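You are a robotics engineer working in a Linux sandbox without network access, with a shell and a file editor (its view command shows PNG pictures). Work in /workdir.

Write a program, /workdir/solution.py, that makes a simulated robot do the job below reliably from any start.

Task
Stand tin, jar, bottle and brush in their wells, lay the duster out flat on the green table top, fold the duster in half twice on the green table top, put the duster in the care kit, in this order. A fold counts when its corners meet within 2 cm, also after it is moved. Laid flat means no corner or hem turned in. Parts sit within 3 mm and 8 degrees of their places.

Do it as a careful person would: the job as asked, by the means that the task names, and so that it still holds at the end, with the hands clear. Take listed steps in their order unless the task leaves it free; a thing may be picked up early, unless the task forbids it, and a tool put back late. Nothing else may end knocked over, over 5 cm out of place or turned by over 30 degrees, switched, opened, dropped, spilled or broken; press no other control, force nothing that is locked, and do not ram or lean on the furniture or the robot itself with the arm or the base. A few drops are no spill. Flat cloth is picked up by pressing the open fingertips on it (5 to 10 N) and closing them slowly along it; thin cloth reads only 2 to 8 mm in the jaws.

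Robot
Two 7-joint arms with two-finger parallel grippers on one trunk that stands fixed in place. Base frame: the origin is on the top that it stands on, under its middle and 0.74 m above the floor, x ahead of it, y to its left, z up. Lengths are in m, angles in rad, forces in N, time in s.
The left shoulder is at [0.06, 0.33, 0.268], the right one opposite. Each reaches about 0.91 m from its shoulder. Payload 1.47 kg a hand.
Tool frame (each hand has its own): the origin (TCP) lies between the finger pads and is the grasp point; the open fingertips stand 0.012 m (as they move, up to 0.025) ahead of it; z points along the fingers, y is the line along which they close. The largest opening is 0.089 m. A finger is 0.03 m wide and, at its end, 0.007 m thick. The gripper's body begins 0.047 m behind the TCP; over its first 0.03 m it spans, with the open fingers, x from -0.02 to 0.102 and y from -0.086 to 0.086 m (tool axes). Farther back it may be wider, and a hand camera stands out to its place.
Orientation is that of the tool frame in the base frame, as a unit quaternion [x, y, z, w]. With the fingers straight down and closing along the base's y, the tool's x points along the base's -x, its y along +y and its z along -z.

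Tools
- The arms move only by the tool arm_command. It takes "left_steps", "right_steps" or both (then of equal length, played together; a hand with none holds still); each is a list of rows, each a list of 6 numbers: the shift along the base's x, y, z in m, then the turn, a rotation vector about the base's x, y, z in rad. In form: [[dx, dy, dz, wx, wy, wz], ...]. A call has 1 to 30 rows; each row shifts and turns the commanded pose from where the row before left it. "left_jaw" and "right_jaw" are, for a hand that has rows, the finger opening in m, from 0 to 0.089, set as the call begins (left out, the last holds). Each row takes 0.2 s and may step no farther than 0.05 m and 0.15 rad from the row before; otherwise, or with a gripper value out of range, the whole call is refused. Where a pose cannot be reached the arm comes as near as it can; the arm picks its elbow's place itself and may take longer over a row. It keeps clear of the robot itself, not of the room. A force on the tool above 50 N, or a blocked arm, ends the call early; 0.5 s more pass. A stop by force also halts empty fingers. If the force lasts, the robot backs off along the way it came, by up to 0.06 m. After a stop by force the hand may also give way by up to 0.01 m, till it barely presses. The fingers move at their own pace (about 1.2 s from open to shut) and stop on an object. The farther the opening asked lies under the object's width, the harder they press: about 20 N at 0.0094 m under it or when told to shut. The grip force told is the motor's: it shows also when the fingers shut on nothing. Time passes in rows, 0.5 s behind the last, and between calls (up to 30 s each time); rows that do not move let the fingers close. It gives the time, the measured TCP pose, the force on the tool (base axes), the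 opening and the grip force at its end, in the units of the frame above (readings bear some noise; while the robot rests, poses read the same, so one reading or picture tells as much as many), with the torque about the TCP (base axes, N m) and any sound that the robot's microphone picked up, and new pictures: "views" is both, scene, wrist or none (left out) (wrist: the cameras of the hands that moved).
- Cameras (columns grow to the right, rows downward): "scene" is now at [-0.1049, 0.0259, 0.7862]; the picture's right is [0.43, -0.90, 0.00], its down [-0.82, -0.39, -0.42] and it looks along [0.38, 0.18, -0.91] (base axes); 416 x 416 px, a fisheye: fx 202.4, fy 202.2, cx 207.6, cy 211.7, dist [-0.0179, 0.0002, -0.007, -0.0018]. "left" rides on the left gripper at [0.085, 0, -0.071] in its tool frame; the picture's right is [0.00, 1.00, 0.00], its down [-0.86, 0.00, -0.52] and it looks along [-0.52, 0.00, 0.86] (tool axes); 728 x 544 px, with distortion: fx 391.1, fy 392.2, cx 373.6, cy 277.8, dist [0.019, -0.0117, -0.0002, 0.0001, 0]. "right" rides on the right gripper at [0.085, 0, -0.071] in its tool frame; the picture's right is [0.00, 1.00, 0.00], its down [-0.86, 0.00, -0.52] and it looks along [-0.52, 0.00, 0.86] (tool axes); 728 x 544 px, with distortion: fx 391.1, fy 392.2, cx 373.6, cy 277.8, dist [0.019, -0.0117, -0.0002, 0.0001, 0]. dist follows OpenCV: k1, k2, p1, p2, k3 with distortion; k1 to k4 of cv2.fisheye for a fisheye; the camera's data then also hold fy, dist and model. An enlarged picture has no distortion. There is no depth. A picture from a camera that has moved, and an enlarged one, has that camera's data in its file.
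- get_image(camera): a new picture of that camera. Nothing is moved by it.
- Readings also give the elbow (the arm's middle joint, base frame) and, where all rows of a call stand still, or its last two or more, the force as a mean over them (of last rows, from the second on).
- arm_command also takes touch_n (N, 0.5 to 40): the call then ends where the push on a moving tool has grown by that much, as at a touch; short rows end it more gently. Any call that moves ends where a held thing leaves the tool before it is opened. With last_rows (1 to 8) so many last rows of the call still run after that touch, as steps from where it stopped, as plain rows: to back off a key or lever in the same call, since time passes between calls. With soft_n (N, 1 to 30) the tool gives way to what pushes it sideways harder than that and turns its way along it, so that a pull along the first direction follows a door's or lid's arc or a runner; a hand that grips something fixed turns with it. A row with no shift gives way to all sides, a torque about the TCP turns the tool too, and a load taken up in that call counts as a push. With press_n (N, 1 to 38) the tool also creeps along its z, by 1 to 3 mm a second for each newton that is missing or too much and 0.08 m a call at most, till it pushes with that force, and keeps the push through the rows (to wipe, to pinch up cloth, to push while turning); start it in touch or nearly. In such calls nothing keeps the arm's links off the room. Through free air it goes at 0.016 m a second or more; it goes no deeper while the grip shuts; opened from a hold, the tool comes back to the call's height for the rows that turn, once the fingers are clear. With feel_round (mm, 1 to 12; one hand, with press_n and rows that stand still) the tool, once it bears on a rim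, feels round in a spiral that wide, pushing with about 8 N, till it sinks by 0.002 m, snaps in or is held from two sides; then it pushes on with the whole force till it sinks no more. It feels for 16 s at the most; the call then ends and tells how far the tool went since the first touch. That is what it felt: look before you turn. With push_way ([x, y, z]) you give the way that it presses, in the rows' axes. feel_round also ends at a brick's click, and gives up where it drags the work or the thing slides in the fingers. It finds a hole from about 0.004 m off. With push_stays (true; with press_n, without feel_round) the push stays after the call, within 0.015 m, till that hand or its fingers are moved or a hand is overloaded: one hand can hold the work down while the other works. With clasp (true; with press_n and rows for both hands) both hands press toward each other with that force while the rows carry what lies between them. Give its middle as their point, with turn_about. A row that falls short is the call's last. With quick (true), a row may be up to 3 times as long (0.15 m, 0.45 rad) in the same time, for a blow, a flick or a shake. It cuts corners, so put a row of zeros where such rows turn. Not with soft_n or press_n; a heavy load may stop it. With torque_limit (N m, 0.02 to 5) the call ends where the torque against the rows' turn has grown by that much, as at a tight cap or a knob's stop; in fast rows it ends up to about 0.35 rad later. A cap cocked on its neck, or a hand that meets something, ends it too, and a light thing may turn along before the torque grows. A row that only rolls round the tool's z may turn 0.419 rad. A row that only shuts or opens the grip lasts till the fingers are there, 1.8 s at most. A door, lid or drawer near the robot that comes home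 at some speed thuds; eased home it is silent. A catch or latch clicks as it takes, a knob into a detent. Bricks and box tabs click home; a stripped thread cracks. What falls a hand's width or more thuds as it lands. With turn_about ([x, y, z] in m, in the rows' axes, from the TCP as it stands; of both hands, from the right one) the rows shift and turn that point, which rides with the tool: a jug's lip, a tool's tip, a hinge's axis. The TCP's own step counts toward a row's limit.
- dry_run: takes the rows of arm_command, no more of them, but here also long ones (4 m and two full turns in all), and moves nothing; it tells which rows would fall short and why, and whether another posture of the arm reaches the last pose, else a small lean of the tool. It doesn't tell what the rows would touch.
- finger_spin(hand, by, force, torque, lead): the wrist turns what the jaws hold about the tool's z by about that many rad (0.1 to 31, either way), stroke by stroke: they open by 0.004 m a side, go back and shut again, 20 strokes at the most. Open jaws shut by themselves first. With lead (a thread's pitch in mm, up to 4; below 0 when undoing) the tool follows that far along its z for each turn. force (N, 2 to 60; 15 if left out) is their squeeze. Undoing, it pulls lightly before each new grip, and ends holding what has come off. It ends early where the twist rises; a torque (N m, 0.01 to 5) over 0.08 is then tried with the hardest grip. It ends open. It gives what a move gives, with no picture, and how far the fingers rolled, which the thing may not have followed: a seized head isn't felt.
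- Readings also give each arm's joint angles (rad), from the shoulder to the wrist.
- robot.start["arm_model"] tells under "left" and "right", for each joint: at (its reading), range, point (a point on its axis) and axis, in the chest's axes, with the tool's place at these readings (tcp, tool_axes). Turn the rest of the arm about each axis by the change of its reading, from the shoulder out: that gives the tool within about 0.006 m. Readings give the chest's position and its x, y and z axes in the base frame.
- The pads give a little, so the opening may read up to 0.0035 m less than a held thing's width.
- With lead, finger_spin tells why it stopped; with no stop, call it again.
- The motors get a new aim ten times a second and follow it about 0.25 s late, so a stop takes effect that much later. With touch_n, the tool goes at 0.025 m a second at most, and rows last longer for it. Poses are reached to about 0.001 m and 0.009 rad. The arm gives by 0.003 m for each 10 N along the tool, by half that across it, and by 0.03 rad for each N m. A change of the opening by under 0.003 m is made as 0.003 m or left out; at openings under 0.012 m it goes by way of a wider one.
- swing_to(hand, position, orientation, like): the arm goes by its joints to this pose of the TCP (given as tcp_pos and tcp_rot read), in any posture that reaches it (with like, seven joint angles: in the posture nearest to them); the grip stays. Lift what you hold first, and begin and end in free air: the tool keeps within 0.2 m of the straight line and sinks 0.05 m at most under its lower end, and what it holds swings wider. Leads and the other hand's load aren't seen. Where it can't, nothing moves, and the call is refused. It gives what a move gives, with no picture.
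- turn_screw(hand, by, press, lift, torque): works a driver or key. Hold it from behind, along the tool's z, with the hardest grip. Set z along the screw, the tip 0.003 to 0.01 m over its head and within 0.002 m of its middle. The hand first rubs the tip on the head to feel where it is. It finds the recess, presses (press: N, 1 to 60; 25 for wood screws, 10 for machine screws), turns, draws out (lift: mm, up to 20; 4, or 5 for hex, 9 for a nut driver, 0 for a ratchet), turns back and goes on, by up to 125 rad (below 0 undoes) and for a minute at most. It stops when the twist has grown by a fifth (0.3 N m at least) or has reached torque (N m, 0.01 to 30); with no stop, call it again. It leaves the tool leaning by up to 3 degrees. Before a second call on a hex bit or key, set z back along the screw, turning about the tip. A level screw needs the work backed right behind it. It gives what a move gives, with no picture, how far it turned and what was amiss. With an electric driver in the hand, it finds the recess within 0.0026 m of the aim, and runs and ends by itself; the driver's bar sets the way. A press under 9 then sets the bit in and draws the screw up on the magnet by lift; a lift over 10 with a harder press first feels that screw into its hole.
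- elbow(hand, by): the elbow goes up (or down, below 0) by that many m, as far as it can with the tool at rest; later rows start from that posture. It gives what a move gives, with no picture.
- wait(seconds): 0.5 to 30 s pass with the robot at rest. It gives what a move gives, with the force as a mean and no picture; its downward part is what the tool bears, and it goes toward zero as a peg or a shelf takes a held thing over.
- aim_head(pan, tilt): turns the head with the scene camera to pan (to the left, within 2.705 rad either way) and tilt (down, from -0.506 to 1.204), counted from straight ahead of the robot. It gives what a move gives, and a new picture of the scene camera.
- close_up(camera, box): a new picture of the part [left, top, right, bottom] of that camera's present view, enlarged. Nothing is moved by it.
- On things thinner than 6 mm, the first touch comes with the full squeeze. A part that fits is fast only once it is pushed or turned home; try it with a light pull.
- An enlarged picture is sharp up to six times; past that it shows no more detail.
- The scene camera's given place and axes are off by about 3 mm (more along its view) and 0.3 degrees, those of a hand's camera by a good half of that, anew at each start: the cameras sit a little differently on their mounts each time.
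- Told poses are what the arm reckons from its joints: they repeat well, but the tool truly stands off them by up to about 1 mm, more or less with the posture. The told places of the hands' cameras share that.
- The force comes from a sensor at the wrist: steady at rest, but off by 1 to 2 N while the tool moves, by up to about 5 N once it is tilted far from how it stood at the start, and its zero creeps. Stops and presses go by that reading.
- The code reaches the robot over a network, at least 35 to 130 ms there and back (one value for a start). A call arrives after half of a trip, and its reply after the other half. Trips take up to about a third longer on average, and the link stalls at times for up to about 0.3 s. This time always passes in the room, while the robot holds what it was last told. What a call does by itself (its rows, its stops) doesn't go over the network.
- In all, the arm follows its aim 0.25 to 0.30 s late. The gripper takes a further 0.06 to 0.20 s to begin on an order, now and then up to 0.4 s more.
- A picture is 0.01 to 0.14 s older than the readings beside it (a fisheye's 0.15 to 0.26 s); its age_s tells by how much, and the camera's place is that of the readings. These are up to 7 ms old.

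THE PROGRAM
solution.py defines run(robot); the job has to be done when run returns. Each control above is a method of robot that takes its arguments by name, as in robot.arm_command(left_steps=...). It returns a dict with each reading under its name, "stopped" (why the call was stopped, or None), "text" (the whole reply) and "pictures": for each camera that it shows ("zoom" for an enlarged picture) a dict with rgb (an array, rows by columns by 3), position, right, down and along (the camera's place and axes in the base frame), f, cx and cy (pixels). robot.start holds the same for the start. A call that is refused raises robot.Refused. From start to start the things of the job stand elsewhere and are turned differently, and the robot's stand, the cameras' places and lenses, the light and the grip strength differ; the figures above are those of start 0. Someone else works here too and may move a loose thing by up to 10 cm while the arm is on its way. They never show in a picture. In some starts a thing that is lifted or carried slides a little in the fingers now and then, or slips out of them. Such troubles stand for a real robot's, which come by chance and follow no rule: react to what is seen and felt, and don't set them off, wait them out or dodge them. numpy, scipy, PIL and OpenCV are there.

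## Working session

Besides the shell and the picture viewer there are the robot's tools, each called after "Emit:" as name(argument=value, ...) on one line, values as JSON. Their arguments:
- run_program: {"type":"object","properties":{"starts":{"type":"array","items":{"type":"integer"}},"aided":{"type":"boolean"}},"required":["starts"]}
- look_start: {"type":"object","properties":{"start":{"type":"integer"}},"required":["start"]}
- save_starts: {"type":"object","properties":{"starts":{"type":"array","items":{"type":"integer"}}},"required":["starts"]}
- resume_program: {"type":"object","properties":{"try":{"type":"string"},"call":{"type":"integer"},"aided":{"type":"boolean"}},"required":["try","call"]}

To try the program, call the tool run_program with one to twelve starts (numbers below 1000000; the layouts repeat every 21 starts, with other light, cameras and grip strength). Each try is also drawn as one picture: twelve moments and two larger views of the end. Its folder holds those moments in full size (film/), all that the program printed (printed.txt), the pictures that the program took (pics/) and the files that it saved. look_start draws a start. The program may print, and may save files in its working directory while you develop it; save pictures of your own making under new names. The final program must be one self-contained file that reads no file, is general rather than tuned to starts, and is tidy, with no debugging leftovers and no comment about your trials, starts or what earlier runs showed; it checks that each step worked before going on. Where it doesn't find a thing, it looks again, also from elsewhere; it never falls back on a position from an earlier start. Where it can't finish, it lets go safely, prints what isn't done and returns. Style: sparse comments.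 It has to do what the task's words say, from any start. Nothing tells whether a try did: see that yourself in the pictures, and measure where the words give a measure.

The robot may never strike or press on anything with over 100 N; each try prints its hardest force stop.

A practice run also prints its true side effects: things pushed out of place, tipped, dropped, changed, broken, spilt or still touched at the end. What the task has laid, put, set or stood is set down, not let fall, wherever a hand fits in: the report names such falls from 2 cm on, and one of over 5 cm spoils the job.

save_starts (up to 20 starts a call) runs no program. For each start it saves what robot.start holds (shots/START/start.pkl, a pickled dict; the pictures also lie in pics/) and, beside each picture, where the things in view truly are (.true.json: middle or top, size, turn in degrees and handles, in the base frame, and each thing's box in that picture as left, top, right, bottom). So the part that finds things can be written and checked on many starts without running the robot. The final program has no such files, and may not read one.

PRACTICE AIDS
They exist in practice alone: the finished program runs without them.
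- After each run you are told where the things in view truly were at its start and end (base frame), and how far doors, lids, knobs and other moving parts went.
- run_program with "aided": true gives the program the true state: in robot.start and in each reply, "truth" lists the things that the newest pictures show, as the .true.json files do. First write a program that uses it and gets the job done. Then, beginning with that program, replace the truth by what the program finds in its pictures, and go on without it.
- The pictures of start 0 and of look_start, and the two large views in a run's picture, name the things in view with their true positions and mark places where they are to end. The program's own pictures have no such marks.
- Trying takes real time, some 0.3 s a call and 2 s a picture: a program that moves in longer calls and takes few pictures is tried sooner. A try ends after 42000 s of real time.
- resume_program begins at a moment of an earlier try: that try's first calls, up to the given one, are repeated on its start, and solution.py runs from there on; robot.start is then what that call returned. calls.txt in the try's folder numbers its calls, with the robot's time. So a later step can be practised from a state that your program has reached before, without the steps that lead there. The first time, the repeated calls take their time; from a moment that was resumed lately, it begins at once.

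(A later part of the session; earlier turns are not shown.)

```bash
cd /workdir; cat src/65_outline.py src/70_hands.py
```

```text
# ---------------------------------------------------------------- the duster's outline

SIDE, CELL = 0.289, 0.0015


class Corner:
    """A convex bend of the outline. Its quality tells how much it looks like one of the cloth's own corners."""

    def __init__(self, rim, index):
        def legs(near, far):
            steps = np.arange(int(near / CELL), int(far / CELL))
            return [rim[(index + sign * steps) % len(rim)] for sign in (1, -1)]

        self.index, self.point = index, rim[index]
        near, far = ([unit(leg.mean(0) - self.point) for leg in legs(*span)] for span in ((0.008, 0.02), (0.03, 0.055)))
        self.angle, tip = (np.arccos(np.clip(a @ b, -1, 1)) for a, b in (far, near))
        self.inward = unit(perp(far[0] - far[1]))
        bent = max(abs(cross2(a, b)) for a, b in zip(near, far))
        square = np.interp(np.degrees(self.angle), [25, 60, 80, 98, 125, 160], [0.55, 0.6, 1.0, 1.0, 0.35, 0.1])
        self.quality = square * np.interp(tip - self.angle, [0.15, 0.7], [1.0, 0.7]) * np.interp(bent, [0.15, 0.5], [1.0, 0.8])


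class Outline:
    def __init__(self, grid, mask):
        self.grid, self.mask, self.points = grid, mask, grid[mask]
        self.area, self.centre = mask.sum() * CELL ** 2, grid[mask].mean(0)
        self.depth = ndimage.distance_transform_edt(mask) * CELL
        rim = max(cv2.findContours(mask.astype(np.uint8), cv2.RETR_EXTERNAL, cv2.CHAIN_APPROX_NONE)[0], key=len)[:, 0]
        rim = ndimage.gaussian_filter1d(grid[rim[:, 1], rim[:, 0]], 0.8, axis=0, mode="wrap")
        rim = rim if cross2(rim, np.roll(rim, -1, 0)).sum() > 0 else rim[::-1]
        run = np.r_[0, np.linalg.norm(np.diff(rim, axis=0), axis=1).cumsum()]
        self.rim = rim = np.stack([np.interp(np.arange(0, run[-1], CELL), run, v) for v in rim.T], -1)
        bend = sum(np.arctan2(cross2(a, b), (a * b).sum(1))
                   for a, b in ((rim - np.roll(rim, k, 0), np.roll(rim, -k, 0) - rim) for k in (6, 20))) / 2
        peaks = np.flatnonzero((bend == ndimage.maximum_filter1d(bend, 41, mode="wrap")) & (bend > 0.4))
        self.corners = [Corner(rim, index) for index in peaks]

    def inside(self, points):
        """How deep in the outline the points lie."""
        where = (np.asarray(points) - self.grid[0, 0]) / CELL
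        return ndimage.map_coordinates(self.depth, np.moveaxis(np.atleast_2d(where), -1, 0), order=1)

    def waviness(self, a, b):
        """How far the rim between two corners strays from a straight line."""
        rim, count = np.roll(self.rim, -a.index, 0), (b.index - a.index) % len(self.rim)
        return min(np.abs(cross2(part - a.point, unit(b.point - a.point))).max() for part in (rim[:count + 1], rim[count:]))

    def chord(self, a, b):
        """The ends of the outline's chord on the line through two points."""
        points = a + np.arange(-0.2, 0.5, 0.001)[:, None] * unit(b - a)
        return points[self.inside(points) > CELL / 2][[0, -1]]

    def quad(self):
        """The four points of the rim that reach farthest toward the corners of its box, counterclockwise."""
        yaw = np.radians(cv2.minAreaRect(self.rim.astype(np.float32))[2])
        return np.array([self.rim[(self.rim @ heading(yaw + (k + 0.5) * np.pi / 2)).argmax()] for k in range(4)])


def sides_of(quad):
    return np.linalg.norm(np.roll(quad, -1, 0) - quad, axis=1)


def cloth_in(view, points):
    """How far the points show cloth, with the pale sheen on its folds, and how far they are in sight."""
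    (orange, seen), warm = view.sample("orange", points), view.sample("warm", points)[0]
    return np.where(ndimage.binary_dilation(orange > 0.5, iterations=3), warm, orange), seen


def outline_in(views, grid, height=0.003):
    """The cloth's outline from these views, or None, and the points of it that border on what is not in sight."""
    hits, seen = np.zeros((2,) + grid.shape[:2], np.float32)
    for view in views:
        more, shown = cloth_in(view, at(grid, height))
        hits, seen = np.where((shown > 0.99) & (seen <= 0.99), more, hits), np.maximum(seen, shown)
    labels, count = ndimage.label(ndimage.binary_opening(hits > 0.5, iterations=1))
    if not count:
        return None, []
    mask = ndimage.binary_fill_holes(labels == 1 + np.bincount(labels.ravel())[1:].argmax())
    if mask.sum() * CELL ** 2 < 0.002:
        return None, []
    return Outline(grid, mask), grid[ndimage.binary_dilation(mask, iterations=3) & ~mask & (seen < 0.99)]


def view_from_above(rig, spot, height):
    """A picture with the spot in the gap between the fingers."""
    for hand, yaw in itertools.product(HANDS, (0.0, -0.4, 0.4, -0.8)):
        R = down(yaw, 0.42)
        p = at(spot, height) - R @ LENS
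        if rig.park(other(hand)) and rig.travel(hand, p, R, 0.089):
            return rig.look(hand)
    return rig.outlook("left", *PARKED["left"])


def overlook(rig, height=0.46):
    """The duster's whole outline as it lies now."""
    x0, x1, y0, y1 = rig.table
    grid = plan_grid([(x0 + x1) / 2 + 0.04, (y0 + y1) / 2], [(x1 - x0) / 2 + 0.04, (y1 - y0) / 2], CELL)
    spot = rig.cloth.mean(0) if len(rig.cloth) else np.array([0.35, 0.15])
    views, outline = [], None
    for elsewhere in ([0.35, 0.15], [0.35, -0.15], [0.25, 0.25], [0.45, 0.0]):
        views.append(view_from_above(rig, np.clip(spot, [0.3, -0.25], [0.5, 0.25]), height))
        rig.fit_kit(views[-1])
        outline, cut = outline_in(views, grid)
        if outline and len(cut) < 20:
            break
        spot, height = (np.array(elsewhere), 0.46) if outline is None else ((cut.mean(0) + outline.centre) / 2, height)
    if outline is None or len(cut) > 150:
        raise Retry("the duster is not in sight")
    rig.cloth = outline.points[::40]
    return outline


def check_unmoved(rig, hands, outline):
    """From the waiting hands' cameras, see that the cloth under them still has this outline."""
    for hand in hands:
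        grid = plan_grid(tips(rig, hand)[:2], 0.08, CELL)
        hits, seen = cloth_in(rig.look(hand), at(grid, 0.004))
        known, shown = outline.inside(grid) > 0, seen > 0.99
        if (known & (hits > 0.5) & shown).sum() < 0.7 * ((known | (hits > 0.5)) & shown).sum():
            raise Retry("the duster has moved")


# ---------------------------------------------------------------- handling cloth

NOBODY = np.zeros((0, 4))


def tip_pose(point, R, opening=0.0):
    """The tool pose with the fingertips over a point and their lowest corner at its height."""
    return point + 0.015 * abs(R[2, 0]) * UP - tip_length(opening) * R[:, 2], R


def follows(rig, hand, q, stops, jaw):
    """Whether one arm can go down with open fingers to the third stop, and on with shut ones."""
    poses = [stop[hand] for stop in stops]
    postures = rig.trace(hand, q, line(*poses[:3]), jaw, NOBODY) and rig.trace(hand, q, line(*poses), 0.01, NOBODY)
    return bool(postures) and (hand == "right" or min(abs(q[1]) for q in postures) > 0.25)


def agree(rig, stops, jaw, postures):
    return len(postures) == 1 or all(rig.trace_both(together(*part), postures, opening, strict=True)
                                     for part, opening in ((stops[:3], jaw), (stops, 0.01)))


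def rehearse(rig, stops, jaw):
    """Postures at the first of these {hand: pose} stops from which the hands can play them all, or None."""
    options = []
    for hand, pose in stops[0].items():
        options.append([(hand, q) for q in rig.postures(hand, *pose, jaw, NOBODY) if follows(rig, hand, q, stops, jaw)])
        if not options[-1]:
            return None
    return next((choice for choice in map(dict, itertools.product(*options)) if agree(rig, stops, jaw, choice)), None)


def staged(stops):
    """The stops, after one where the hands wait higher up and well apart."""
    aside = {"left": 0.0, "right": -0.12 * (len(stops[0]) - 1)}
    return [{hand: (at(p + [0, aside[hand], 0], 0.17), R) for hand, (p, R) in stops[0].items()}] + stops


def get_ready(rig, stops, jaw):
    """Bring the empty hands to the first stop, in postures that suit the others."""
    stops = staged(stops)
    postures = rehearse(rig, stops, jaw)
    if postures is None:
        return False
    for hand in HANDS[::-1]:
        if hand not in postures or hand == "right" and len(postures) == 2:
            rig.park(hand)
    for hand in postures:
        def suits(q):
            return follows(rig, hand, q, stops, jaw) and agree(rig, stops, jaw, postures | {hand: q})

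        if not rig.travel(hand, *stops[0][hand], jaw, suits):
            return False
        postures[hand] = rig.joints(hand)
    play(rig, stops[1], jaws={hand: jaw for hand in postures})
    return True


def play(rig, *stops, step=0.04, jaws=None, **options):
    paths = together({hand: rig.aims[hand] for hand in stops[0]}, *stops, step=step)
    if rig.trace_both(paths, give=0.01) is None:
        raise Retry("the arms cannot make that move")
    reply = rig.glide(paths, jaws, **options)
    if not reply["stopped"] and any(norm(rig.pose(hand)[0] - path[-1][0]) > 0.02 for hand, path in paths.items()):
        raise Retry("an arm fell short")
    return reply


def press(rig, hands, force, **options):
    """Lower the fingers from just above the cloth till they press on it."""
    for _ in range(6):
        before = [rig.pose(hand)[0][2] for hand in hands]
        rig.call("arm_command", **{hand + "_steps": [STILL] * 3 for hand in hands}, press_n=force, push_way=[0, 0, -1], **options)
        if all(z - rig.pose(hand)[0][2] < 0.002 for hand, z in zip(hands, before)):
            return


def descend(rig, stop):
    if play(rig, stop, step=0.01, touch_n=6)["stopped"] and max(tips(rig, hand)[2] for hand in stop) > 0.024:
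        raise Retry("something is under the fingers")


def pinch(rig, slides, force):
    """Gather cloth between the pressing fingers, while each hand slides along so that one finger stands still."""
    press(rig, slides, force)
    rows = {hand + "_steps": [[*(slide / 5).tolist(), 0.0, 0.0, 0.0, 0.0]] * 5 + [STILL] * 3 for hand, slide in slides.items()}
    rig.call("arm_command", **rows, **{hand + "_jaw": 0.0 for hand in slides}, press_n=force, push_way=[0, 0, -1])


def leaning(rig, hand, point, yaw, opening=0.0, level=False):
    """A pose with the fingertips at a point, leant as the reach asks; level keeps both tips at one height."""
    arm = rig.arms[hand]
    tilt = np.interp(arm.reach(point) + 0.3 * max(point[2] - 0.12, 0), [0.14, 0.33, 0.58, 0.85], [-0.65, 0, 0, 0.6])
    if level:
        along = np.cos(yaw - arm.bearing(point))
        return tip_pose(point, down(yaw, np.clip(tilt * along / (0.85 * along ** 2 + 0.15), -0.55, 0.55)), opening)
    return tip_pose(point, turned(at(-tilt * perp(heading(arm.bearing(point))), 0.0)) @ down(yaw), opening)


def tips(rig, hand):
    p, R = rig.aims[hand]
    return p + tip_length(0.0) * R[:, 2]


def tighten(rig, most):
    """Draw the hands apart till the cloth between them is taut; gives the span."""
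    way = unit(at(tips(rig, "left") - tips(rig, "right"), 0.0))

    def pull():
        return (rig.force("right") - rig.force("left")) @ way / 2

    def spread(by):
        play(rig, {hand: (rig.aims[hand][0] + sign * by / 2 * way, rig.aims[hand][1]) for hand, sign in zip(HANDS, (1, -1))})

    slack = pull()
    while norm(tips(rig, "left") - tips(rig, "right")) < most and pull() - slack < 1.2:
        spread(0.01)
    spread(-0.012)
    return norm(tips(rig, "left") - tips(rig, "right"))


def check_held(rig, hands):
    if min(rig.opening(hand) for hand in hands) < 0.0013:
        raise Retry("the duster is not between the fingers")


def release(rig):
    """Lower what the fingers may hold, open them and lift them clear."""
    shut = [hand for hand in HANDS if rig.opening(hand) < 0.025]
    for hand in (hand for hand in shut if rig.opening(hand) > 0.0013 and tips(rig, hand)[2] > 0.06):
        path = line(rig.aims[hand], (rig.aims[hand][0] - (tips(rig, hand)[2] - 0.045) * UP, rig.aims[hand][1]), step=0.02)
        while path and not rig.trace(hand, rig.joints(hand), path, 0.01):
            path.pop()
        if path:
            rig.glide({hand: path})
    if shut:
        rig.set_jaws({hand: 0.04 for hand in shut})
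    for hand in HANDS:
        if tips(rig, hand)[2] < 0.09:
            rig.shift(hand, (0.1 - tips(rig, hand)[2]) * UP, step=0.03)
```

```bash
cd /workdir; cat src/80_flatten.py; cat dev/full.py | tail -40; cat dev/watch.py; cat dev/harness.py
```

```text
# ---------------------------------------------------------------- laying the duster flat

SIGN = {"left": 1, "right": -1}


def lane(rig):
    """The middle of the free strip of table beside the kit, and how far apart the hands can be over it."""
    edge = placed(KIT_HALF * np.array([[1, 1], [1, -1], [-1, 1], [-1, -1]]), rig.kit)[:, 1].max()
    middle = max(edge + SIDE / 2 + 0.025, 0.12)
    return middle, max(0.26, 2 * min(middle - edge - 0.03, 0.35 - middle))


def grip_point(corner):
    return corner.point + np.interp(np.degrees(corner.angle), [95, 130], [0.036, 0.024]) * corner.inward


def spread_stops(rig, corners, cameras, jaw, run):
    """Stops that take two corners up, and a function of the span for those that draw the hanging cloth onto the table."""
    points = {hand: grip_point(corner) for hand, corner in corners.items()}
    across, centre = points["left"] - points["right"], (points["left"] + points["right"]) / 2
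    turn, width = wrap(np.pi / 2 - angle_of(across)), norm(across) - 0.015
    way = np.sign(sum(corner.inward for corner in corners.values()) @ perp(across))
    middle, most = lane(rig)
    end = rig.table[1] - 0.055 - (way < 0) * run
    tip = {hand: angle_of([way, SIGN[hand]]) for hand in HANDS}
    rest = {hand: wrap(tip[hand] - angle_of(-corners[hand].inward) - turn) for hand in HANDS}

    def stop(share, xy, z, span, opening=0.0):
        back = (1 - share) * turn
        return {hand: leaning(rig, hand, at(xy + SIGN[hand] * span / 2 * heading(np.pi / 2 - back), z),
                              tip[hand] - back - (1 - share) * rest[hand] + cameras[hand], opening, z < 0.04)
                for hand in HANDS}

    def lay(span):
        return [stop(1, np.array([end + way * t, middle]), z, span)
                for t, z in ((-run, 0.255), (-0.245, 0.24), (-0.015, 0.01), (0.0, 0.008))]

    hang, slack = np.array([end - way * run, middle]), min(width, 0.22)
    lift = [stop(0, centre, z, norm(across), opening) for z, opening in ((0.06, jaw), (0.012, jaw), (0.035, 0.0))]
    lift += [stop(share, centre + (hang - centre) * share ** 2, z, slack) for share, z in ((0.1, 0.17), (0.55, 0.27), (1, 0.3))]
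    return lift, lay, most


def spread(rig, pair, jaw, force):
    """Hang the cloth from two corners and draw it onto the table. False if the hands cannot get at them."""
    for run, order, flips in itertools.product((0.31, 0.275), (1, -1), ((0, 0), (np.pi, np.pi), (0, np.pi), (np.pi, 0))):
        corners = dict(zip(HANDS, sorted(pair, key=lambda corner: -corner.point[1])[::order]))
        lift, lay, most = spread_stops(rig, corners, dict(zip(HANDS, flips)), jaw, run)
        if get_ready(rig, lift + lay(min(most, 0.24)), jaw):
            break
    else:
        return False
    descend(rig, lift[1])
    closing = {hand: perp(corner.inward) for hand, corner in corners.items()}
    pinch(rig, {hand: jaw / 2 * closing[hand] * (closing[hand] @ unit(corners[other(hand)].point - corners[hand].point)) * 1.4
                for hand in HANDS}, force)
    check_held(rig, HANDS)
    play(rig, *lift[2:], step=0.03)
    span = tighten(rig, most)
    play(rig, *lay(span), step=0.03)
    release(rig)
    return True


def draw_out(rig, corner, jaw, force):
    """Hang the cloth from one corner and draw it onto the table. False if no hand can get at it."""
    point, middle = grip_point(corner), lane(rig)[0]
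    far, near = rig.table[1] - 0.05, rig.table[1] - 0.36
    for hand, flip, way in itertools.product(HANDS, (0.0, np.pi), sorted((1, -1), key=lambda w: w * corner.inward[0])):
        yaw, start, end = angle_of(-corner.inward) + flip, *(near, far)[::way]
        stops = [leaning(rig, hand, at(point, z), yaw, opening, True) for z, opening in ((0.06, jaw), (0.012, jaw), (0.035, 0))]
        stops.append(leaning(rig, hand, at(point, 0.2), yaw))
        stops += [leaning(rig, hand, np.array([x, middle, z]), angle_of([way, 0]) + flip)
                  for x, z in ((start, 0.4), (start, 0.34), (end - 0.02 * way, 0.02), (end, 0.008))]
        stops = [{hand: stop} for stop in stops]
        if get_ready(rig, stops, jaw):
            descend(rig, stops[1])
            pinch(rig, {hand: np.zeros(2)}, force)
            check_held(rig, [hand])
            play(rig, *stops[2:], step=0.03)
            release(rig)
            return True
    return False


def stroke(rig, anchor, hem):
    """Hold the cloth down at one end of a line, and sweep out to the other end. False if the hands cannot get there."""
    way = unit(hem - anchor)
    hold, start, end = anchor + 0.018 * way, hem - 0.045 * way, anchor + (SIDE - 0.006) * way
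    for holder, flips in itertools.product(HANDS[::int(np.sign(-way[1] + 0.3 * way[0]))], itertools.product((1, -1), repeat=2)):
        sweeper = other(holder)
        yaws = dict(zip(HANDS, angle_of(way) + np.array(flips) * np.pi / 2))
        still, moving = (leaning(rig, hand, at(point, 0.0), yaws[hand], level=True) for hand, point in ((holder, hold), (sweeper, start)))
        stops = [{holder: (still[0] + z * UP, still[1]), sweeper: (moving[0] + at(point - start, z), moving[1])}
                 for point, z in ((start, 0.06), (start, 0.012), (end, 0.003), (end, 0.06))]
        if get_ready(rig, stops, 0.0):
            descend(rig, stops[1])
            press(rig, [sweeper], 3.5)
            press(rig, [holder], 9, push_stays=True)
            p, R = rig.aims[sweeper]
            play(rig, {sweeper: (p + at(end - start, 0.0), R)}, {sweeper: (p + at(end - start - 0.005 * way, 0.0), R)},
                 step=0.008, press_n=3.5, push_way=[0, 0, -1])
            play(rig, stops[3])
            return True
    return False


def smooth(rig, outline, done):
    """Pull out the wrinkles along the shortest thread that the hands can get at; False if there is none."""
    quad, threads = outline.quad(), []
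    for k, t in itertools.product(range(4), (0.06, 0.28, 0.5)):
        a, b, c, d = np.roll(quad, k, 0)
        for share in {t, 1 - t}:
            anchor, hem = outline.chord(a + (d - a) * share, b + (c - b) * share)
            lack = SIDE - norm(hem - anchor)
            repeats = sum(norm(hem - point) < 0.05 and unit(hem - anchor) @ way > 0.8 for point, way in done)
            if lack > 0.005:
                threads.append((lack * (1.5 - t) * 0.4 ** repeats * rig.chance.uniform(0.9, 1.0), anchor, hem))
    for _, anchor, hem in sorted(threads, key=lambda entry: -entry[0])[:8]:
        if stroke(rig, anchor, hem):
            done.append((hem, unit(hem - anchor)))
            return True
    return False


def promise(outline, a, b, held):
    """How likely two corners of the outline are neighbouring corners of the cloth."""
    distance = norm(a.point - b.point)
    fit = np.interp(distance, [0.16, 0.22, SIDE - 0.02, SIDE + 0.01, SIDE + 0.05], [0.0, 0.5, 1.0, 1.0, 0.15])
    novelty = (1.0, 0.8, 0.1)[sum(any(norm(corner.point - point) < 0.055 for point in held) for corner in (a, b))]
    return a.quality * b.quality * novelty * fit * np.interp(outline.waviness(a, b), [0.008, 0.03], [1.0, 0.7])


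def lies_open(outline):
    """Whether all four corners are out."""
    quad = outline.quad()
    return outline.area > 0.76 * SIDE ** 2 and sides_of(quad).min() > 0.22 and all(
        any(norm(corner.point - point) < 0.015 and corner.quality > 0.5 for corner in outline.corners) for point in quad)


def lies_flat(outline, patience):
    return lies_open(outline) and outline.area > (0.985 - 0.004 * patience) * SIDE ** 2 \
        and sides_of(outline.quad()).min() > SIDE - 0.009 - 0.001 * patience


def lay_anew(rig, outline, held, jaw, one_handed):
    """Hang the cloth from its best corners and lay it down; gives the points where it was let go."""
    pairs = [(promise(outline, *pair, held) * rig.chance.uniform(0.8, 1.0), pair)
             for pair in itertools.combinations(outline.corners, 2)]
    pairs = [pair for score, pair in sorted(pairs, key=lambda entry: -entry[0]) if score > 0]
    if not one_handed and any(spread(rig, pair, jaw, 5) for pair in pairs[:4]):
        return [tips(rig, hand)[:2] for hand in HANDS]
    corners = sorted(outline.corners, key=lambda corner: -corner.quality * norm(corner.point - outline.centre)
                     * rig.chance.uniform(0.8, 1.0))
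    any(draw_out(rig, corner, jaw, 5) for corner in corners)
    return []


def flatten(rig):
    """Gives the outline of the duster, laid flat."""
    best, stalls, jaw, held, strokes = 0.0, 0, 0.034, [], []
    for _ in range(16):
        try:
            outline = overlook(rig)
            share = outline.area / SIDE ** 2
            if lies_flat(outline, min(len(strokes), 6)):
                return outline
            if lies_open(outline) and len(strokes) < 9 and smooth(rig, outline, strokes):
                held = []
                continue
            best, stalls = (share, 0) if share > best + 0.05 else (best, stalls + 1)
            held = lay_anew(rig, outline, held, jaw, share < 0.27 or stalls > 2 and share < 0.6)
            best, jaw, strokes = best * bool(held), 0.034, []
        except Retry as trouble:
            print(trouble)
            release(rig)
            jaw = min(jaw + 0.012, 0.06)
    raise GiveUp("the duster is not laid flat")


import sys; sys.path.insert(0,'/workdir/dev')
import harness; harness.load(globals()); exec(open('/workdir/dev/watch.py').read())
def run(robot):
    robot,g=start(robot); g.find_table()
    try:
        for item in ITEMS: stand(g,item)
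        print('items done n=',robot.n); robot.tag='cloth'; g.berth=0.008
        flatten(g); print('FLAT n=',robot.n)
    except GiveUp as e: print('GIVEUP',e)
# wraps the cloth steps to log what they saw and chose
import pickle, os
harness.quiet(globals())
LOG=[]
def _truth(rig):
    try: return rig.robot.thing('duster')
    except Exception: return None
def _wrap():
    G=globals(); o0=G['overlook']
    def overlook(rig,*a,**k):
        o=o0(rig,*a,**k); t=_truth(rig); cam=[c for c in rig.state['pictures']][0]
        LOG.append(dict(pic=f'rec/{rig.robot.n:03d}_{cam}.png',n=rig.robot.n,rim=o.rim,area=o.area,corners=[(c.point,c.inward,c.quality) for c in o.corners],truth=t,marks=[],note=''))
        print(f'look n={rig.robot.n} area {o.area/SIDE**2:.3f} sides',(sides_of(o.quad())*1000).round().astype(int),t and t['lies_open']); save(); return o
    G['overlook']=overlook
    p0=G['pinch']
    def pinch(rig,slides,force,*a,**k):
        if LOG: LOG[-1]['marks']+=[(h,tips(rig,h)[:2]) for h in slides]
        r=p0(rig,slides,force,*a,**k); snap(rig,*slides); print('pinched n=',rig.robot.n,[rig.opening(h) for h in slides]); note(' '.join(f'{h[0]}{rig.opening(h)*1000:.1f}' for h in slides)); return r
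    G['pinch']=pinch
    s0=G['stroke']
    def stroke(rig,a,b,*r,**k):
        ok=s0(rig,a,b,*r,**k); LOG[-1]['marks']+=[('left',a),('right',b)]*ok; note('stroke' if ok else 'x'); return ok
    G['stroke']=stroke
    d0=G['spread']
    def spread(rig,*a):
        ok=d0(rig,*a)
        if not ok: note('x')
        return ok
    G['spread']=spread
    t0=G['tighten']
    def tighten(rig,*a):
        s=t0(rig,*a); note(f's{s*1000:.0f}'); return s
    G['tighten']=tighten
def note(s):
    if LOG: LOG[-1]['note']+=' '+s; save()
def save(): pickle.dump(LOG,open('log.pkl','wb'))
_wrap()
def start(robot):
    robot=harness.Spy(robot); g=Lookout(robot); return robot,g
def resumed(robot):
    """A rig for a resumed try, with the items in their wells."""
    import json
    robot,g=start(robot); robot.tag='cloth'; i=int(os.getcwd().split('start')[-1])%21
    f=pickle.load(open(f'/workdir/shots/{i}/start.pkl','rb')); st=g.state; g.state=f; g.find_table(); g.state=st
    T=json.load(open(f'/workdir/shots/{i}/pics/000_scene.true.json')); T=T if isinstance(T,list) else T.get('things',T)
    k=[t for t in T if t['name']=='care kit' and 'centre' in t][0]; g.kit=np.r_[k['centre'][:2],np.radians(k['yaw'])]
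    for it in ITEMS: g.filled.add(it.name); g.note(it,upright(placed(it.well,g.kit),g.kit[2],WELL_FLOOR))
    return robot,g
def snap(g,*cams):
    keep=g.state.get('pictures')
    for c in cams: g.call('get_image',camera=c)
    g.state['pictures']=keep
def zoom(g,pt,half=45):
    v=g.look('scene'); u=v.project(np.array(pt)); g.call('close_up',camera='scene',box=[int(u[0]-half),int(u[1]-half),int(u[0]+half),int(u[1]+half)])
def corners(robot): return np.array(robot.thing('duster')['own_corners'])
def drag(g,a,b,force,jaw=0.0):
    yaw=angle_of(b-a)
    for hand,flip in itertools.product(HANDS[::-1],(1,-1)):
        R=leaning(g,hand,at(a,0.0),yaw+flip*np.pi/2,jaw,True)[1]
        S=[{hand:tip_pose(at(p,z),R,jaw)} for p,z in ((a,0.06),(a,0.012),(b,0.003),(b,0.06))]
        if get_ready(g,S,jaw):
            descend(g,S[1]); press(g,[hand],force); p,R=g.aims[hand]
            play(g,{hand:(p+at(b-a,0.0),R)},step=0.008,press_n=force,push_way=[0,0,-1]); play(g,S[3]); LOG[-1]['marks']+=[('left',a),('right',b)]; save(); return
    print('no drag')
"""Loads the program from src/ and wraps the robot to log and record."""
import glob, pickle, time, sys, os
import numpy as np, cv2
np.set_printoptions(precision=4, suppress=True, linewidth=170)
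def source():
    return ''.join(open(f).read() for f in sorted(glob.glob('/workdir/src/*.py')))
def load(ns):
    src=source()
    path=os.path.abspath('prog.py') if '/runs/' in os.getcwd() else '/tmp/prog.py'
    open(path,'w').write(src)
    exec(compile(src,path,'exec'),ns)
class Spy:
    def __init__(s,robot,loud=False):
        s.loud=loud; s.robot=robot; s.Refused=robot.Refused; s.start=dict(robot.start); s.n=0; s.t0=time.time(); s.tag=''; s.truth=s.start.get('truth'); s.last=s.start; s.k=0
        if 'arm_model' not in s.start:
            s.start['arm_model']=pickle.load(open('/workdir/shots/0/start.pkl','rb'))['arm_model']
        os.makedirs('rec',exist_ok=True)
    def __getattr__(s,name):
        def f(**kw):
            try: r=getattr(s.robot,name)(**kw)
            except s.Refused as e:
                open('trace.txt','a').write(f'   REFUSED {name} {str(e)[:300]}\n'); raise
            s.n+=1; s.last={**s.last,**r}
            if r.get('truth'): s.truth=r['truth']
            extra=[l for l in r['text'].split('\n') if not l.startswith(('clock','left_','right_','chest','head','hardest','stops so','left joints','right joints'))]
            hs=[h for h in('left','right') if h+'_steps' in kw or kw.get('hand')==h]
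            opts={k:(round(v,4) if isinstance(v,float) else v) for k,v in kw.items() if k not in('left_steps','right_steps','like','position','orientation','hand','box')}
            msg=f"[{s.n} t={r.get('clock')} {time.time()-s.t0:.0f}s] {name} {opts}"
            for h in hs:
                if h+'_tcp_pos' in r: msg+=f" {h[0].upper()} n={len(kw.get(h+'_steps',[]))} p={r[h+'_tcp_pos']} F={r[h+'_contact_force']} o={r[h+'_opening']}/{r[h+'_finger_force']}"
            if extra and name not in('get_image','close_up'): msg+='\n      > '+' | '.join(extra).replace("the force on the tool changed by as much as was asked; the commanded pose now lies on the row's line, as far along as the tool got","touch")[:400]
            for c,p in r.get('pictures',{}).items():
                s.k+=1; fn=f'rec/{s.n:03d}_{c}'
                cv2.imwrite(fn+'.png',p['rgb'][...,::-1])
                pickle.dump(({k:v for k,v in p.items() if k!='rgb'},{k:v for k,v in s.last.items() if k not in('pictures','text','arm_model')},s.tag),open(fn+'.pkl','wb'))
                for t in r.get('truth',[]):
                    if t['name']=='duster' and s.tag.startswith('cloth'): msg+=f"\n      cloth {t['own_corners']} open {t['lies_open']} top {t['top_z']} "+str({k:v for k,v in t.items() if k not in('own_corners','lies_open','top_z','name','corners','centre','box')})
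            (print(msg,flush=True) if s.loud else 0); open('trace.txt','a').write(msg+'\n'+''.join(f"      q{h[0]} {r.get(h+'_joint angles')}\n" for h in hs))
            return r
        return f
    def thing(s,name):
        return next(t for t in s.truth if name in t['name'])
def rec(fn):
    p,st,tag=pickle.load(open(fn[:-4]+'.pkl','rb')); p['rgb']=np.ascontiguousarray(cv2.imread(fn[:-4]+'.png')[...,::-1]); return p,st,tag
def quiet(ns):
    def p(*a): open('trace.txt','a').write('## '+' '.join(str(x) for x in a)+'\n')
    ns['print']=p
```

```bash
cd /workdir; cat src/40_view.py src/45_models.py
```

```text
# ---------------------------------------------------------------- pictures

TABLE_GREEN = np.float32([112, 140, 117])
# Bands of log(red / green), log(blue / green) and brightness, once the table has been given its true colour.
COLOURS = {
    "table": ((-0.40, -0.11), (-0.36, -0.03), (45, 230)),
    "cream": ((0.00, 0.18), (-0.42, -0.11), (50, 330)),
    "well": ((0.00, 0.40), (-0.70, -0.10), (15, 200)),
    "leather": ((0.18, 1.00), (-0.50, 0.00), (10, 150)),
    "label": ((-0.07, 0.09), (-0.17, 0.02), (150, 330)),
    "white": ((-0.11, 0.09), (-0.20, 0.08), (90, 330)),
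    "black": ((-0.15, 0.15), (-0.20, 0.20), (-20, 145)),
    "yellow": ((-0.04, 0.24), (-1.60, -0.36), (105, 330)),
    "amber": ((0.35, 1.50), (-2.00, -0.40), (15, 125)),
    "band": ((-1.60, -0.30), (-0.70, -0.10), (15, 150)),
    "wood": ((0.095, 0.30), (-0.50, -0.18), (100, 330)),
    "tan": ((-0.04, 0.30), (-0.50, -0.07), (70, 330)),
    "orange": ((0.24, 1.20), (-2.50, -0.52), (30, 330)),
    "warm": ((0.08, 1.20), (-2.50, 0.00), (30, 330)),
}


def within(value, band, soft):
    return np.clip(np.minimum(value - band[0], band[1] - value) / soft + 0.5, 0, 1)


class View:
    def __init__(self, picture, mount=np.zeros(6)):
        axes = Rotation.from_matrix(np.array([picture[k] for k in ("right", "down", "along")]).T).as_matrix()
        self.eye, self.axes = picture["position"] + axes @ mount[:3], axes @ turned(mount[3:])
        self.focal = np.array([picture["f"], picture.get("fy", picture["f"])])
        self.centre = np.array([picture["cx"], picture["cy"]])
        self.dist, self.fisheye = picture.get("dist", np.zeros(5)), picture.get("model") == "fisheye"
        rgb = picture["rgb"].astype(np.float32) + 1
        green = (rgb[..., 1] > 1.1 * rgb[..., 0]) & (rgb[..., 1] > 1.04 * rgb[..., 2]) & (rgb[..., 1] > 70) \
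            & (rgb[..., 1] < 1.5 * rgb[..., 0])
        self.gain = TABLE_GREEN / np.median(rgb[green], 0) if green.mean() > 0.01 else np.ones(3, np.float32)
        self.rgb = rgb * self.gain
        self.grey, self.red = self.rgb.mean(2), 3 * (self.rgb[..., 0] - self.rgb[..., 1])
        r, g, b = cv2.split(cv2.GaussianBlur(self.rgb, (0, 0), 0.7))
        self.tones = np.log(r / g), np.log(b / g), (r + g + b) / 3
        self.maps, self.clear = {"any": np.ones_like(self.grey)}, np.ones_like(self.grey)

    def behind(self, spheres):
        """The same view, with what these spheres hide left out."""
        view, turns = copy.copy(self), np.linspace(0, 2 * np.pi, 12, endpoint=False)[:, None]
        view.clear = self.clear.copy()
        for sphere in spheres:
            way = sphere[:3] - self.eye
            if norm(way) > 1.2 * sphere[3] and way @ self.axes[:, 2] > 0.3 * norm(way):
                a = unit(np.cross(way, self.axes[:, 0] + 0.01))
                rim = sphere[:3] + 1.1 * sphere[3] * (np.cos(turns) * a + np.sin(turns) * np.cross(unit(way), a))
                cv2.fillConvexPoly(view.clear, self.project(rim).clip(-3000, 3000).round().astype(np.int32), 0.0)
        return view

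    def colour(self, name):
        if name not in self.maps:
            if name.startswith("not "):
                self.maps[name] = 1 - self.colour(name[4:])
            else:
                bands = zip(self.tones, COLOURS[name], (0.05, 0.07, 30))
                self.maps[name] = np.prod([within(*band) for band in bands], 0)
        return self.maps[name]

    def project(self, points):
        c, k = (np.asarray(points, float) - self.eye) @ self.axes, self.dist
        if self.fisheye:
            r = np.hypot(c[..., :1], c[..., 1:2]) + 1e-12
            t = np.minimum(np.arctan2(r, c[..., 2:]), 1.6)
            n = c[..., :2] / r * t * np.polyval([k[3], k[2], k[1], k[0], 1], t * t)
        else:
            n = c[..., :2] / np.maximum(c[..., 2:], 1e-4)
            r2 = np.minimum((n * n).sum(-1, keepdims=True), 2.5)
            tangential = np.array([k[3], k[2]])
            n = n * (np.polyval([k[4], k[1], k[0], 1], r2) + 2 * (n @ tangential)[..., None]) + r2 * tangential
        return n * self.focal + self.centre

    def pixels(self, image, uv, outside=0.0):
        shape = uv.shape[:-1]
        flat = np.clip(uv.reshape(-1, 2), -9, 9999).astype(np.float32)
        padded = np.resize(flat, (len(flat) // 512 + 1, 512, 2))
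        values = cv2.remap(image, padded, None, cv2.INTER_LINEAR, borderValue=outside)
        return values.reshape((-1,) + image.shape[2:])[:len(flat)].reshape(shape + image.shape[2:])

    def sample(self, name, points):
        """How far the points have this colour, and how far they are in sight."""
        uv = self.project(points)
        seen = self.pixels(self.clear, uv)
        return self.pixels(self.colour(name), uv) * seen, seen


class Edge:
    """A line on a thing, with the way to its brighter (or redder) side and the colours on either side."""

    def __init__(self, points, toward, bright, dark, shown=True, red=False):
        keep = np.broadcast_to(shown, len(points))
        self.points, self.along = points[keep], unit(np.gradient(points, axis=0))[keep]
        self.toward = np.broadcast_to(toward, points.shape)[keep]
        self.bright, self.dark, self.red = bright, dark, red

    def seek(self, view, p, R, reach):
        """Model points in sight, their normals in the picture, where the edge lies and whether it was found."""
        world = self.points @ R.T + p
        uv = view.project(world)
        along = unit(view.project(world + 1e-4 * self.along @ R.T) - uv)
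        normal = perp(along)
        normal *= np.sign(((view.project(world + 1e-4 * self.toward @ R.T) - uv) * normal).sum(1))[:, None]
        offsets = np.arange(-reach - 4, reach + 4.1, 0.5)
        across = uv[:, None] + offsets[:, None] * normal[:, None]
        clear = view.pixels(view.clear, across)[:, np.abs(offsets) <= 4].min(1) > 0.99
        profile = sum(view.pixels(view.red if self.red else view.grey, across + k * along[:, None]) for k in (-1.5, 0, 1.5)) / 3
        stroke = self.dark == "stroke"
        slope = ndimage.gaussian_filter1d(profile, 2.0, axis=1, order=1 + stroke, mode="nearest") * (1 + 3 * stroke)
        probe = int(np.clip(0.004 * view.focal[0] / norm(world[0] - view.eye), 4, 6))
        score = np.sqrt(np.maximum(slope, 0)) * np.roll(view.pixels(view.colour(self.bright), across), -probe, 1)
        score *= np.roll(view.pixels(view.colour(self.bright if stroke else self.dark), across), probe, 1)
        score *= (slope >= np.roll(slope, 1, 1)) & (slope >= np.roll(slope, -1, 1)) & (np.abs(offsets) <= reach)
        best = (score * (1 - 0.4 * np.abs(offsets) / reach)).argmax(1).clip(1, len(offsets) - 2)
        rows = np.arange(len(uv))
        a, b, c = (slope[rows, best + k] for k in (-1, 0, 1))
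        offset = offsets[best] + 0.25 * np.clip((a - c) / (a - 2 * b + c - 1e-9), -1, 1)
        found = (score[rows, best] > 0.6) & (b > 0.8)
        return [v[clear] for v in (self.points, normal, uv + offset[:, None] * normal, found)]


def fit_edges(view, model, p, R, spread, reaches=(14, 6, 3), axes=np.eye(3)):
    """Refine a pose by a model's edges. Gives the pose, the share of edge points in sight that agree, their count."""
    def pose(x):
        return p + axes @ x[:3], turned(axes @ x[3:]) @ R

    def misses(x):
        q, S = pose(x)
        return ((view.project(points[found] @ S.T + q) - targets[found]) * normals[found]).sum(1)

    x, spread = np.zeros(6), np.asarray(spread, float)
    for reach in reaches:
        q, S = pose(x)
        parts = [edge.seek(view, q, S, reach) for edge in model((view.eye - q) @ S) if len(edge.points)]
        points, normals, targets, found = (np.concatenate(part) for part in zip(*parts))
        if found.sum() < 8:
            return p, R, 0.0, 0
        for _ in range(6):
            miss = misses(x)
            J = np.array([(misses(x + 1e-6 * e) - miss) / 1e-6 for e in np.eye(6)]).T
            weight = 1 / (miss ** 2 + (reach / 5) ** 2)
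            x = x - np.linalg.solve(J.T * weight @ J + np.diag(spread ** -2), J.T * weight @ miss + x / spread ** 2)
    agree = int((np.abs(misses(x)) < 1.5).sum())
    return *pose(x), agree / len(found), agree


def plan_grid(centre, half, cell):
    steps = [np.arange(-round(h / cell), round(h / cell) + 1) * cell for h in np.broadcast_to(half, 2)]
    return np.stack(np.meshgrid(*steps, indexing="ij"), -1) + centre


def match(view, patches, size, yaws, grid, base=0.0, count=3):
    """The best places (score, x, y, yaw) for a pattern of patches, each given as (height, colour, outline test)."""
    cell = grid[1, 0, 0] - grid[0, 0, 0]
    offsets, score = plan_grid(0.0, size, cell), np.ones((len(yaws),) + grid.shape[:2], np.float32)
    for z, colour, covers in patches:
        hits, seen = view.sample(colour, at(grid, base + z))
        for k, yaw in enumerate(yaws):
            kernel = covers(local(offsets, np.array([0, 0, yaw]))).astype(np.float32)
            hit, shown = (cv2.filter2D(m, -1, kernel / kernel.sum(), borderType=cv2.BORDER_CONSTANT) for m in (hits, seen))
            score[k] *= np.maximum(hit, 0) / np.maximum(shown, 0.6)
    best, places = score.max(0), []
    for _ in range(count):
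        i = np.unravel_index(best.argmax(), best.shape)
        places.append((float(best[i]), np.r_[grid[i], yaws[score[:, i[0], i[1]].argmax()]]))
        best[np.linalg.norm(grid - grid[i], axis=-1) < 0.025] = 0
    return places


# ---------------------------------------------------------------- the things, each in its own frame

def ring(radius, z, count=60):
    out = at(heading(np.linspace(0, 2 * np.pi, count, endpoint=False)).T, 0.0)
    return radius * out + z * UP, out


def rounded_box(half, corner, z, spacing=0.002):
    centres = (np.array(half) - corner) * np.array([[1, 1], [-1, 1], [-1, -1], [1, -1]])
    points, normals = [], []
    for k, (centre, following) in enumerate(zip(centres, np.roll(centres, -1, 0))):
        out = heading((k + np.linspace(0, 1, 7)) * np.pi / 2).T
        run = np.linspace(centre, following, int(norm(centre - following) / spacing) + 2)[1:-1]
        points += [centre + corner * out, run + corner * out[-1]]
        normals += [out, np.tile(out[-1], (len(run), 1))]
    return at(np.vstack(points), z), at(np.vstack(normals), 0.0)


def facing(points, normals, eye, least=0.2):
    return (unit(at(eye - points, 0.0)) * normals).sum(1) > least


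def annulus(inner, outer):
    return lambda p: np.abs(np.linalg.norm(p, axis=-1) - (inner + outer) / 2) <= (outer - inner) / 2


def box(half, centre=0.0):
    return lambda p: (np.abs(p - centre) <= half).all(-1)


def frame(half, width):
    return lambda p: box(np.add(half, width))(p) & ~box(half)(p)


def tin_edges(eye):
    return [Edge(*ring(0.0205, 0.02835), "label", "stroke")]


def jar_edges(eye):
    disc, out = ring(0.01715, 0.0423)
    edges = [Edge(disc, -out, "yellow", "not yellow")]
    if norm(eye[:2]) > 0.35 * eye[2]:
        for radius, z, way in ((0.02035, 0.0299, -UP), (0.0205, 0.0018, UP)):
            points = ring(radius, z)[0]
            edges.append(Edge(points, way, "amber", "not amber", facing(points, out, eye, 0.5), red=True))
    return edges


def bottle_edges(eye):
    neck, out = ring(0.00937, 0.0679, 40)
    edges = [Edge(neck, -UP, "white", "black", facing(neck, out, eye))]
    if norm(eye[:2]) < 0.25 * eye[2]:
        shoulder, out = ring(0.017, 0.057)
        return edges + [Edge(shoulder, -out, "white", "not white")]
    for z, way in ((0.016, -UP), (0.0498, UP)):
        points, out = ring(0.01724, z)
        edges.append(Edge(points, way, "white", "band", facing(points, out, eye, 0.4)))
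    for side in (-1, 1):
        out = at(heading(angle_of(eye) + side * np.arccos(0.00937 / max(norm(eye[:2]), 0.01))), 0.0)
        edges.append(Edge(0.00937 * out + np.linspace(0.07, 0.08, 6)[:, None] * UP, out, "not black", "black"))
    return edges


def brush_edges(eye):
    top, out = rounded_box((0.03755, 0.017), 0.0084, 0.0358)
    low = at(top, 0.0182)
    return [Edge(top, -out, "tan", "any", ~facing(top, out, eye, -0.05), red=True),
            Edge(low, UP - out, "tan", "not wood", facing(low, out, eye, 0.05))]


class Item:
    def __init__(self, name, width, length, height, well, tip, edges, patches, bars):
        self.name, self.width, self.length, self.height = name, width, length, height
        self.well, self.tip, self.edges, self.patches = np.array(well), tip, edges, patches
        self.round, self.beads = width == length, beads(*bars)
        self.yaws = np.zeros(1) if self.round else np.arange(0, np.pi, np.pi / 18)

    def spheres(self, p, R):
        return np.c_[self.beads[:, :3] @ R.T + p, self.beads[:, 3]]


def hoop(radius, z, bead):
    return [(p, p, bead, 1) for p in ring(radius - bead, z, 10)[0]]


ITEMS = [
    Item("tin", 0.052, 0.052, 0.028, (-0.0865, -0.062), 0.017, tin_edges,
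         [(0.028, "label", annulus(0, 0.022)), (0.028, "not label", annulus(0.029, 0.035))],
         hoop(0.026, 0.009, 0.009) + hoop(0.026, 0.02, 0.009) + [((0, 0, 0.014), (0, 0, 0.014), 0.014, 1)]),
    Item("jar", 0.041, 0.041, 0.042, (-0.0765, 0.064), 0.023, jar_edges,
         [(0.042, "yellow", annulus(0, 0.016)), (0.042, "not yellow", annulus(0.02, 0.026))],
         hoop(0.0205, 0.009, 0.009) + hoop(0.0205, 0.034, 0.009) + [((0, 0, 0.021), (0, 0, 0.021), 0.0205, 1)]),
    Item("bottle", 0.034, 0.034, 0.084, (-0.1225, 0.066), 0.033, bottle_edges,
         [(0.083, "black", annulus(0, 0.007)), (0.061, "white", annulus(0.011, 0.0155)),
          (0.058, "not white", annulus(0.021, 0.027))],
         [((0, 0, 0.015), (0, 0, 0.051), 0.0175, 4), ((0, 0, 0.068), (0, 0, 0.076), 0.0105, 2)]),
    Item("brush", 0.034, 0.075, 0.036, (-0.0985, 0.001), 0.021, brush_edges,
         [(0.036, "wood", box((0.034, 0.014))), (0.03, "not wood", frame((0.042, 0.022), 0.008))],
         [((-0.029, y, z), (0.029, y, z), 0.0095, 6) for y in (-0.008, 0.008) for z in (0.009, 0.027)]),
]


def in_well(p, spare=0.0):
    return np.any([annulus(0, item.width / 2 + spare)(p - item.well) if item.round else
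                   box((item.length / 2 + spare, item.width / 2 + spare), item.well)(p) for item in ITEMS], 0)


KIT_PATCHES = [(TRAY_FLOOR, "cream", box(TRAY_HALF - 0.012, TRAY)),
               (0.028, "leather", frame(KIT_HALF - 0.008, 0.009)),
               (0.028, "leather", box((0.004, 0.09), (-0.048, 0))),
               (INSERT_TOP, "cream", lambda p: box(INSERT_HALF - 0.004, INSERT)(p) & ~in_well(p, 0.002))]


def kit_edges(eye, filled=()):
    rim, out = rounded_box(KIT_HALF, 0.015, KIT_TOP - 0.0001, 0.004)
    foot, straight = at(rim - 0.0005 * out, 0.0), np.abs(out).max(1) > 0.999
    edges = [Edge(rim, -out, "leather", "table", straight & ~facing(rim, out, eye, -0.03), red=True),
             Edge(foot, UP, "leather", "table", straight & facing(foot, out, eye, 0.03), red=True)]
    for item in (item for item in ITEMS if item.name not in filled):
        if item.round:
            (points, out), shown = ring(item.width / 2 + WELL_PLAY, INSERT_TOP, 48), True
        else:
            points, out = rounded_box(np.array([item.length, item.width]) / 2 + WELL_PLAY, 1e-4, INSERT_TOP, 0.003)
            shown = np.abs(out).max(1) > 0.999
        edges.append(Edge(points + at(item.well, 0.0), out, "cream", "well", shown))
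    for centre, half, floor in ((INSERT, INSERT_HALF, INSERT_TOP), (TRAY, TRAY_HALF, TRAY_FLOOR)):
        corners = centre + half * np.array([[-1, -1], [1, -1], [1, 1], [-1, 1]])
        for start, end in zip(corners, np.roll(corners, -1, 0)):
            inward = perp(unit(end - start))
            points = np.linspace(start, end, int(norm(end - start) / 0.004))[2:-2]
            edges.append(Edge(at(points, floor if (eye[:2] - start) @ inward > 0 else KIT_TOP), at(inward, 0.0),
                              "cream", "leather"))
    return edges
```

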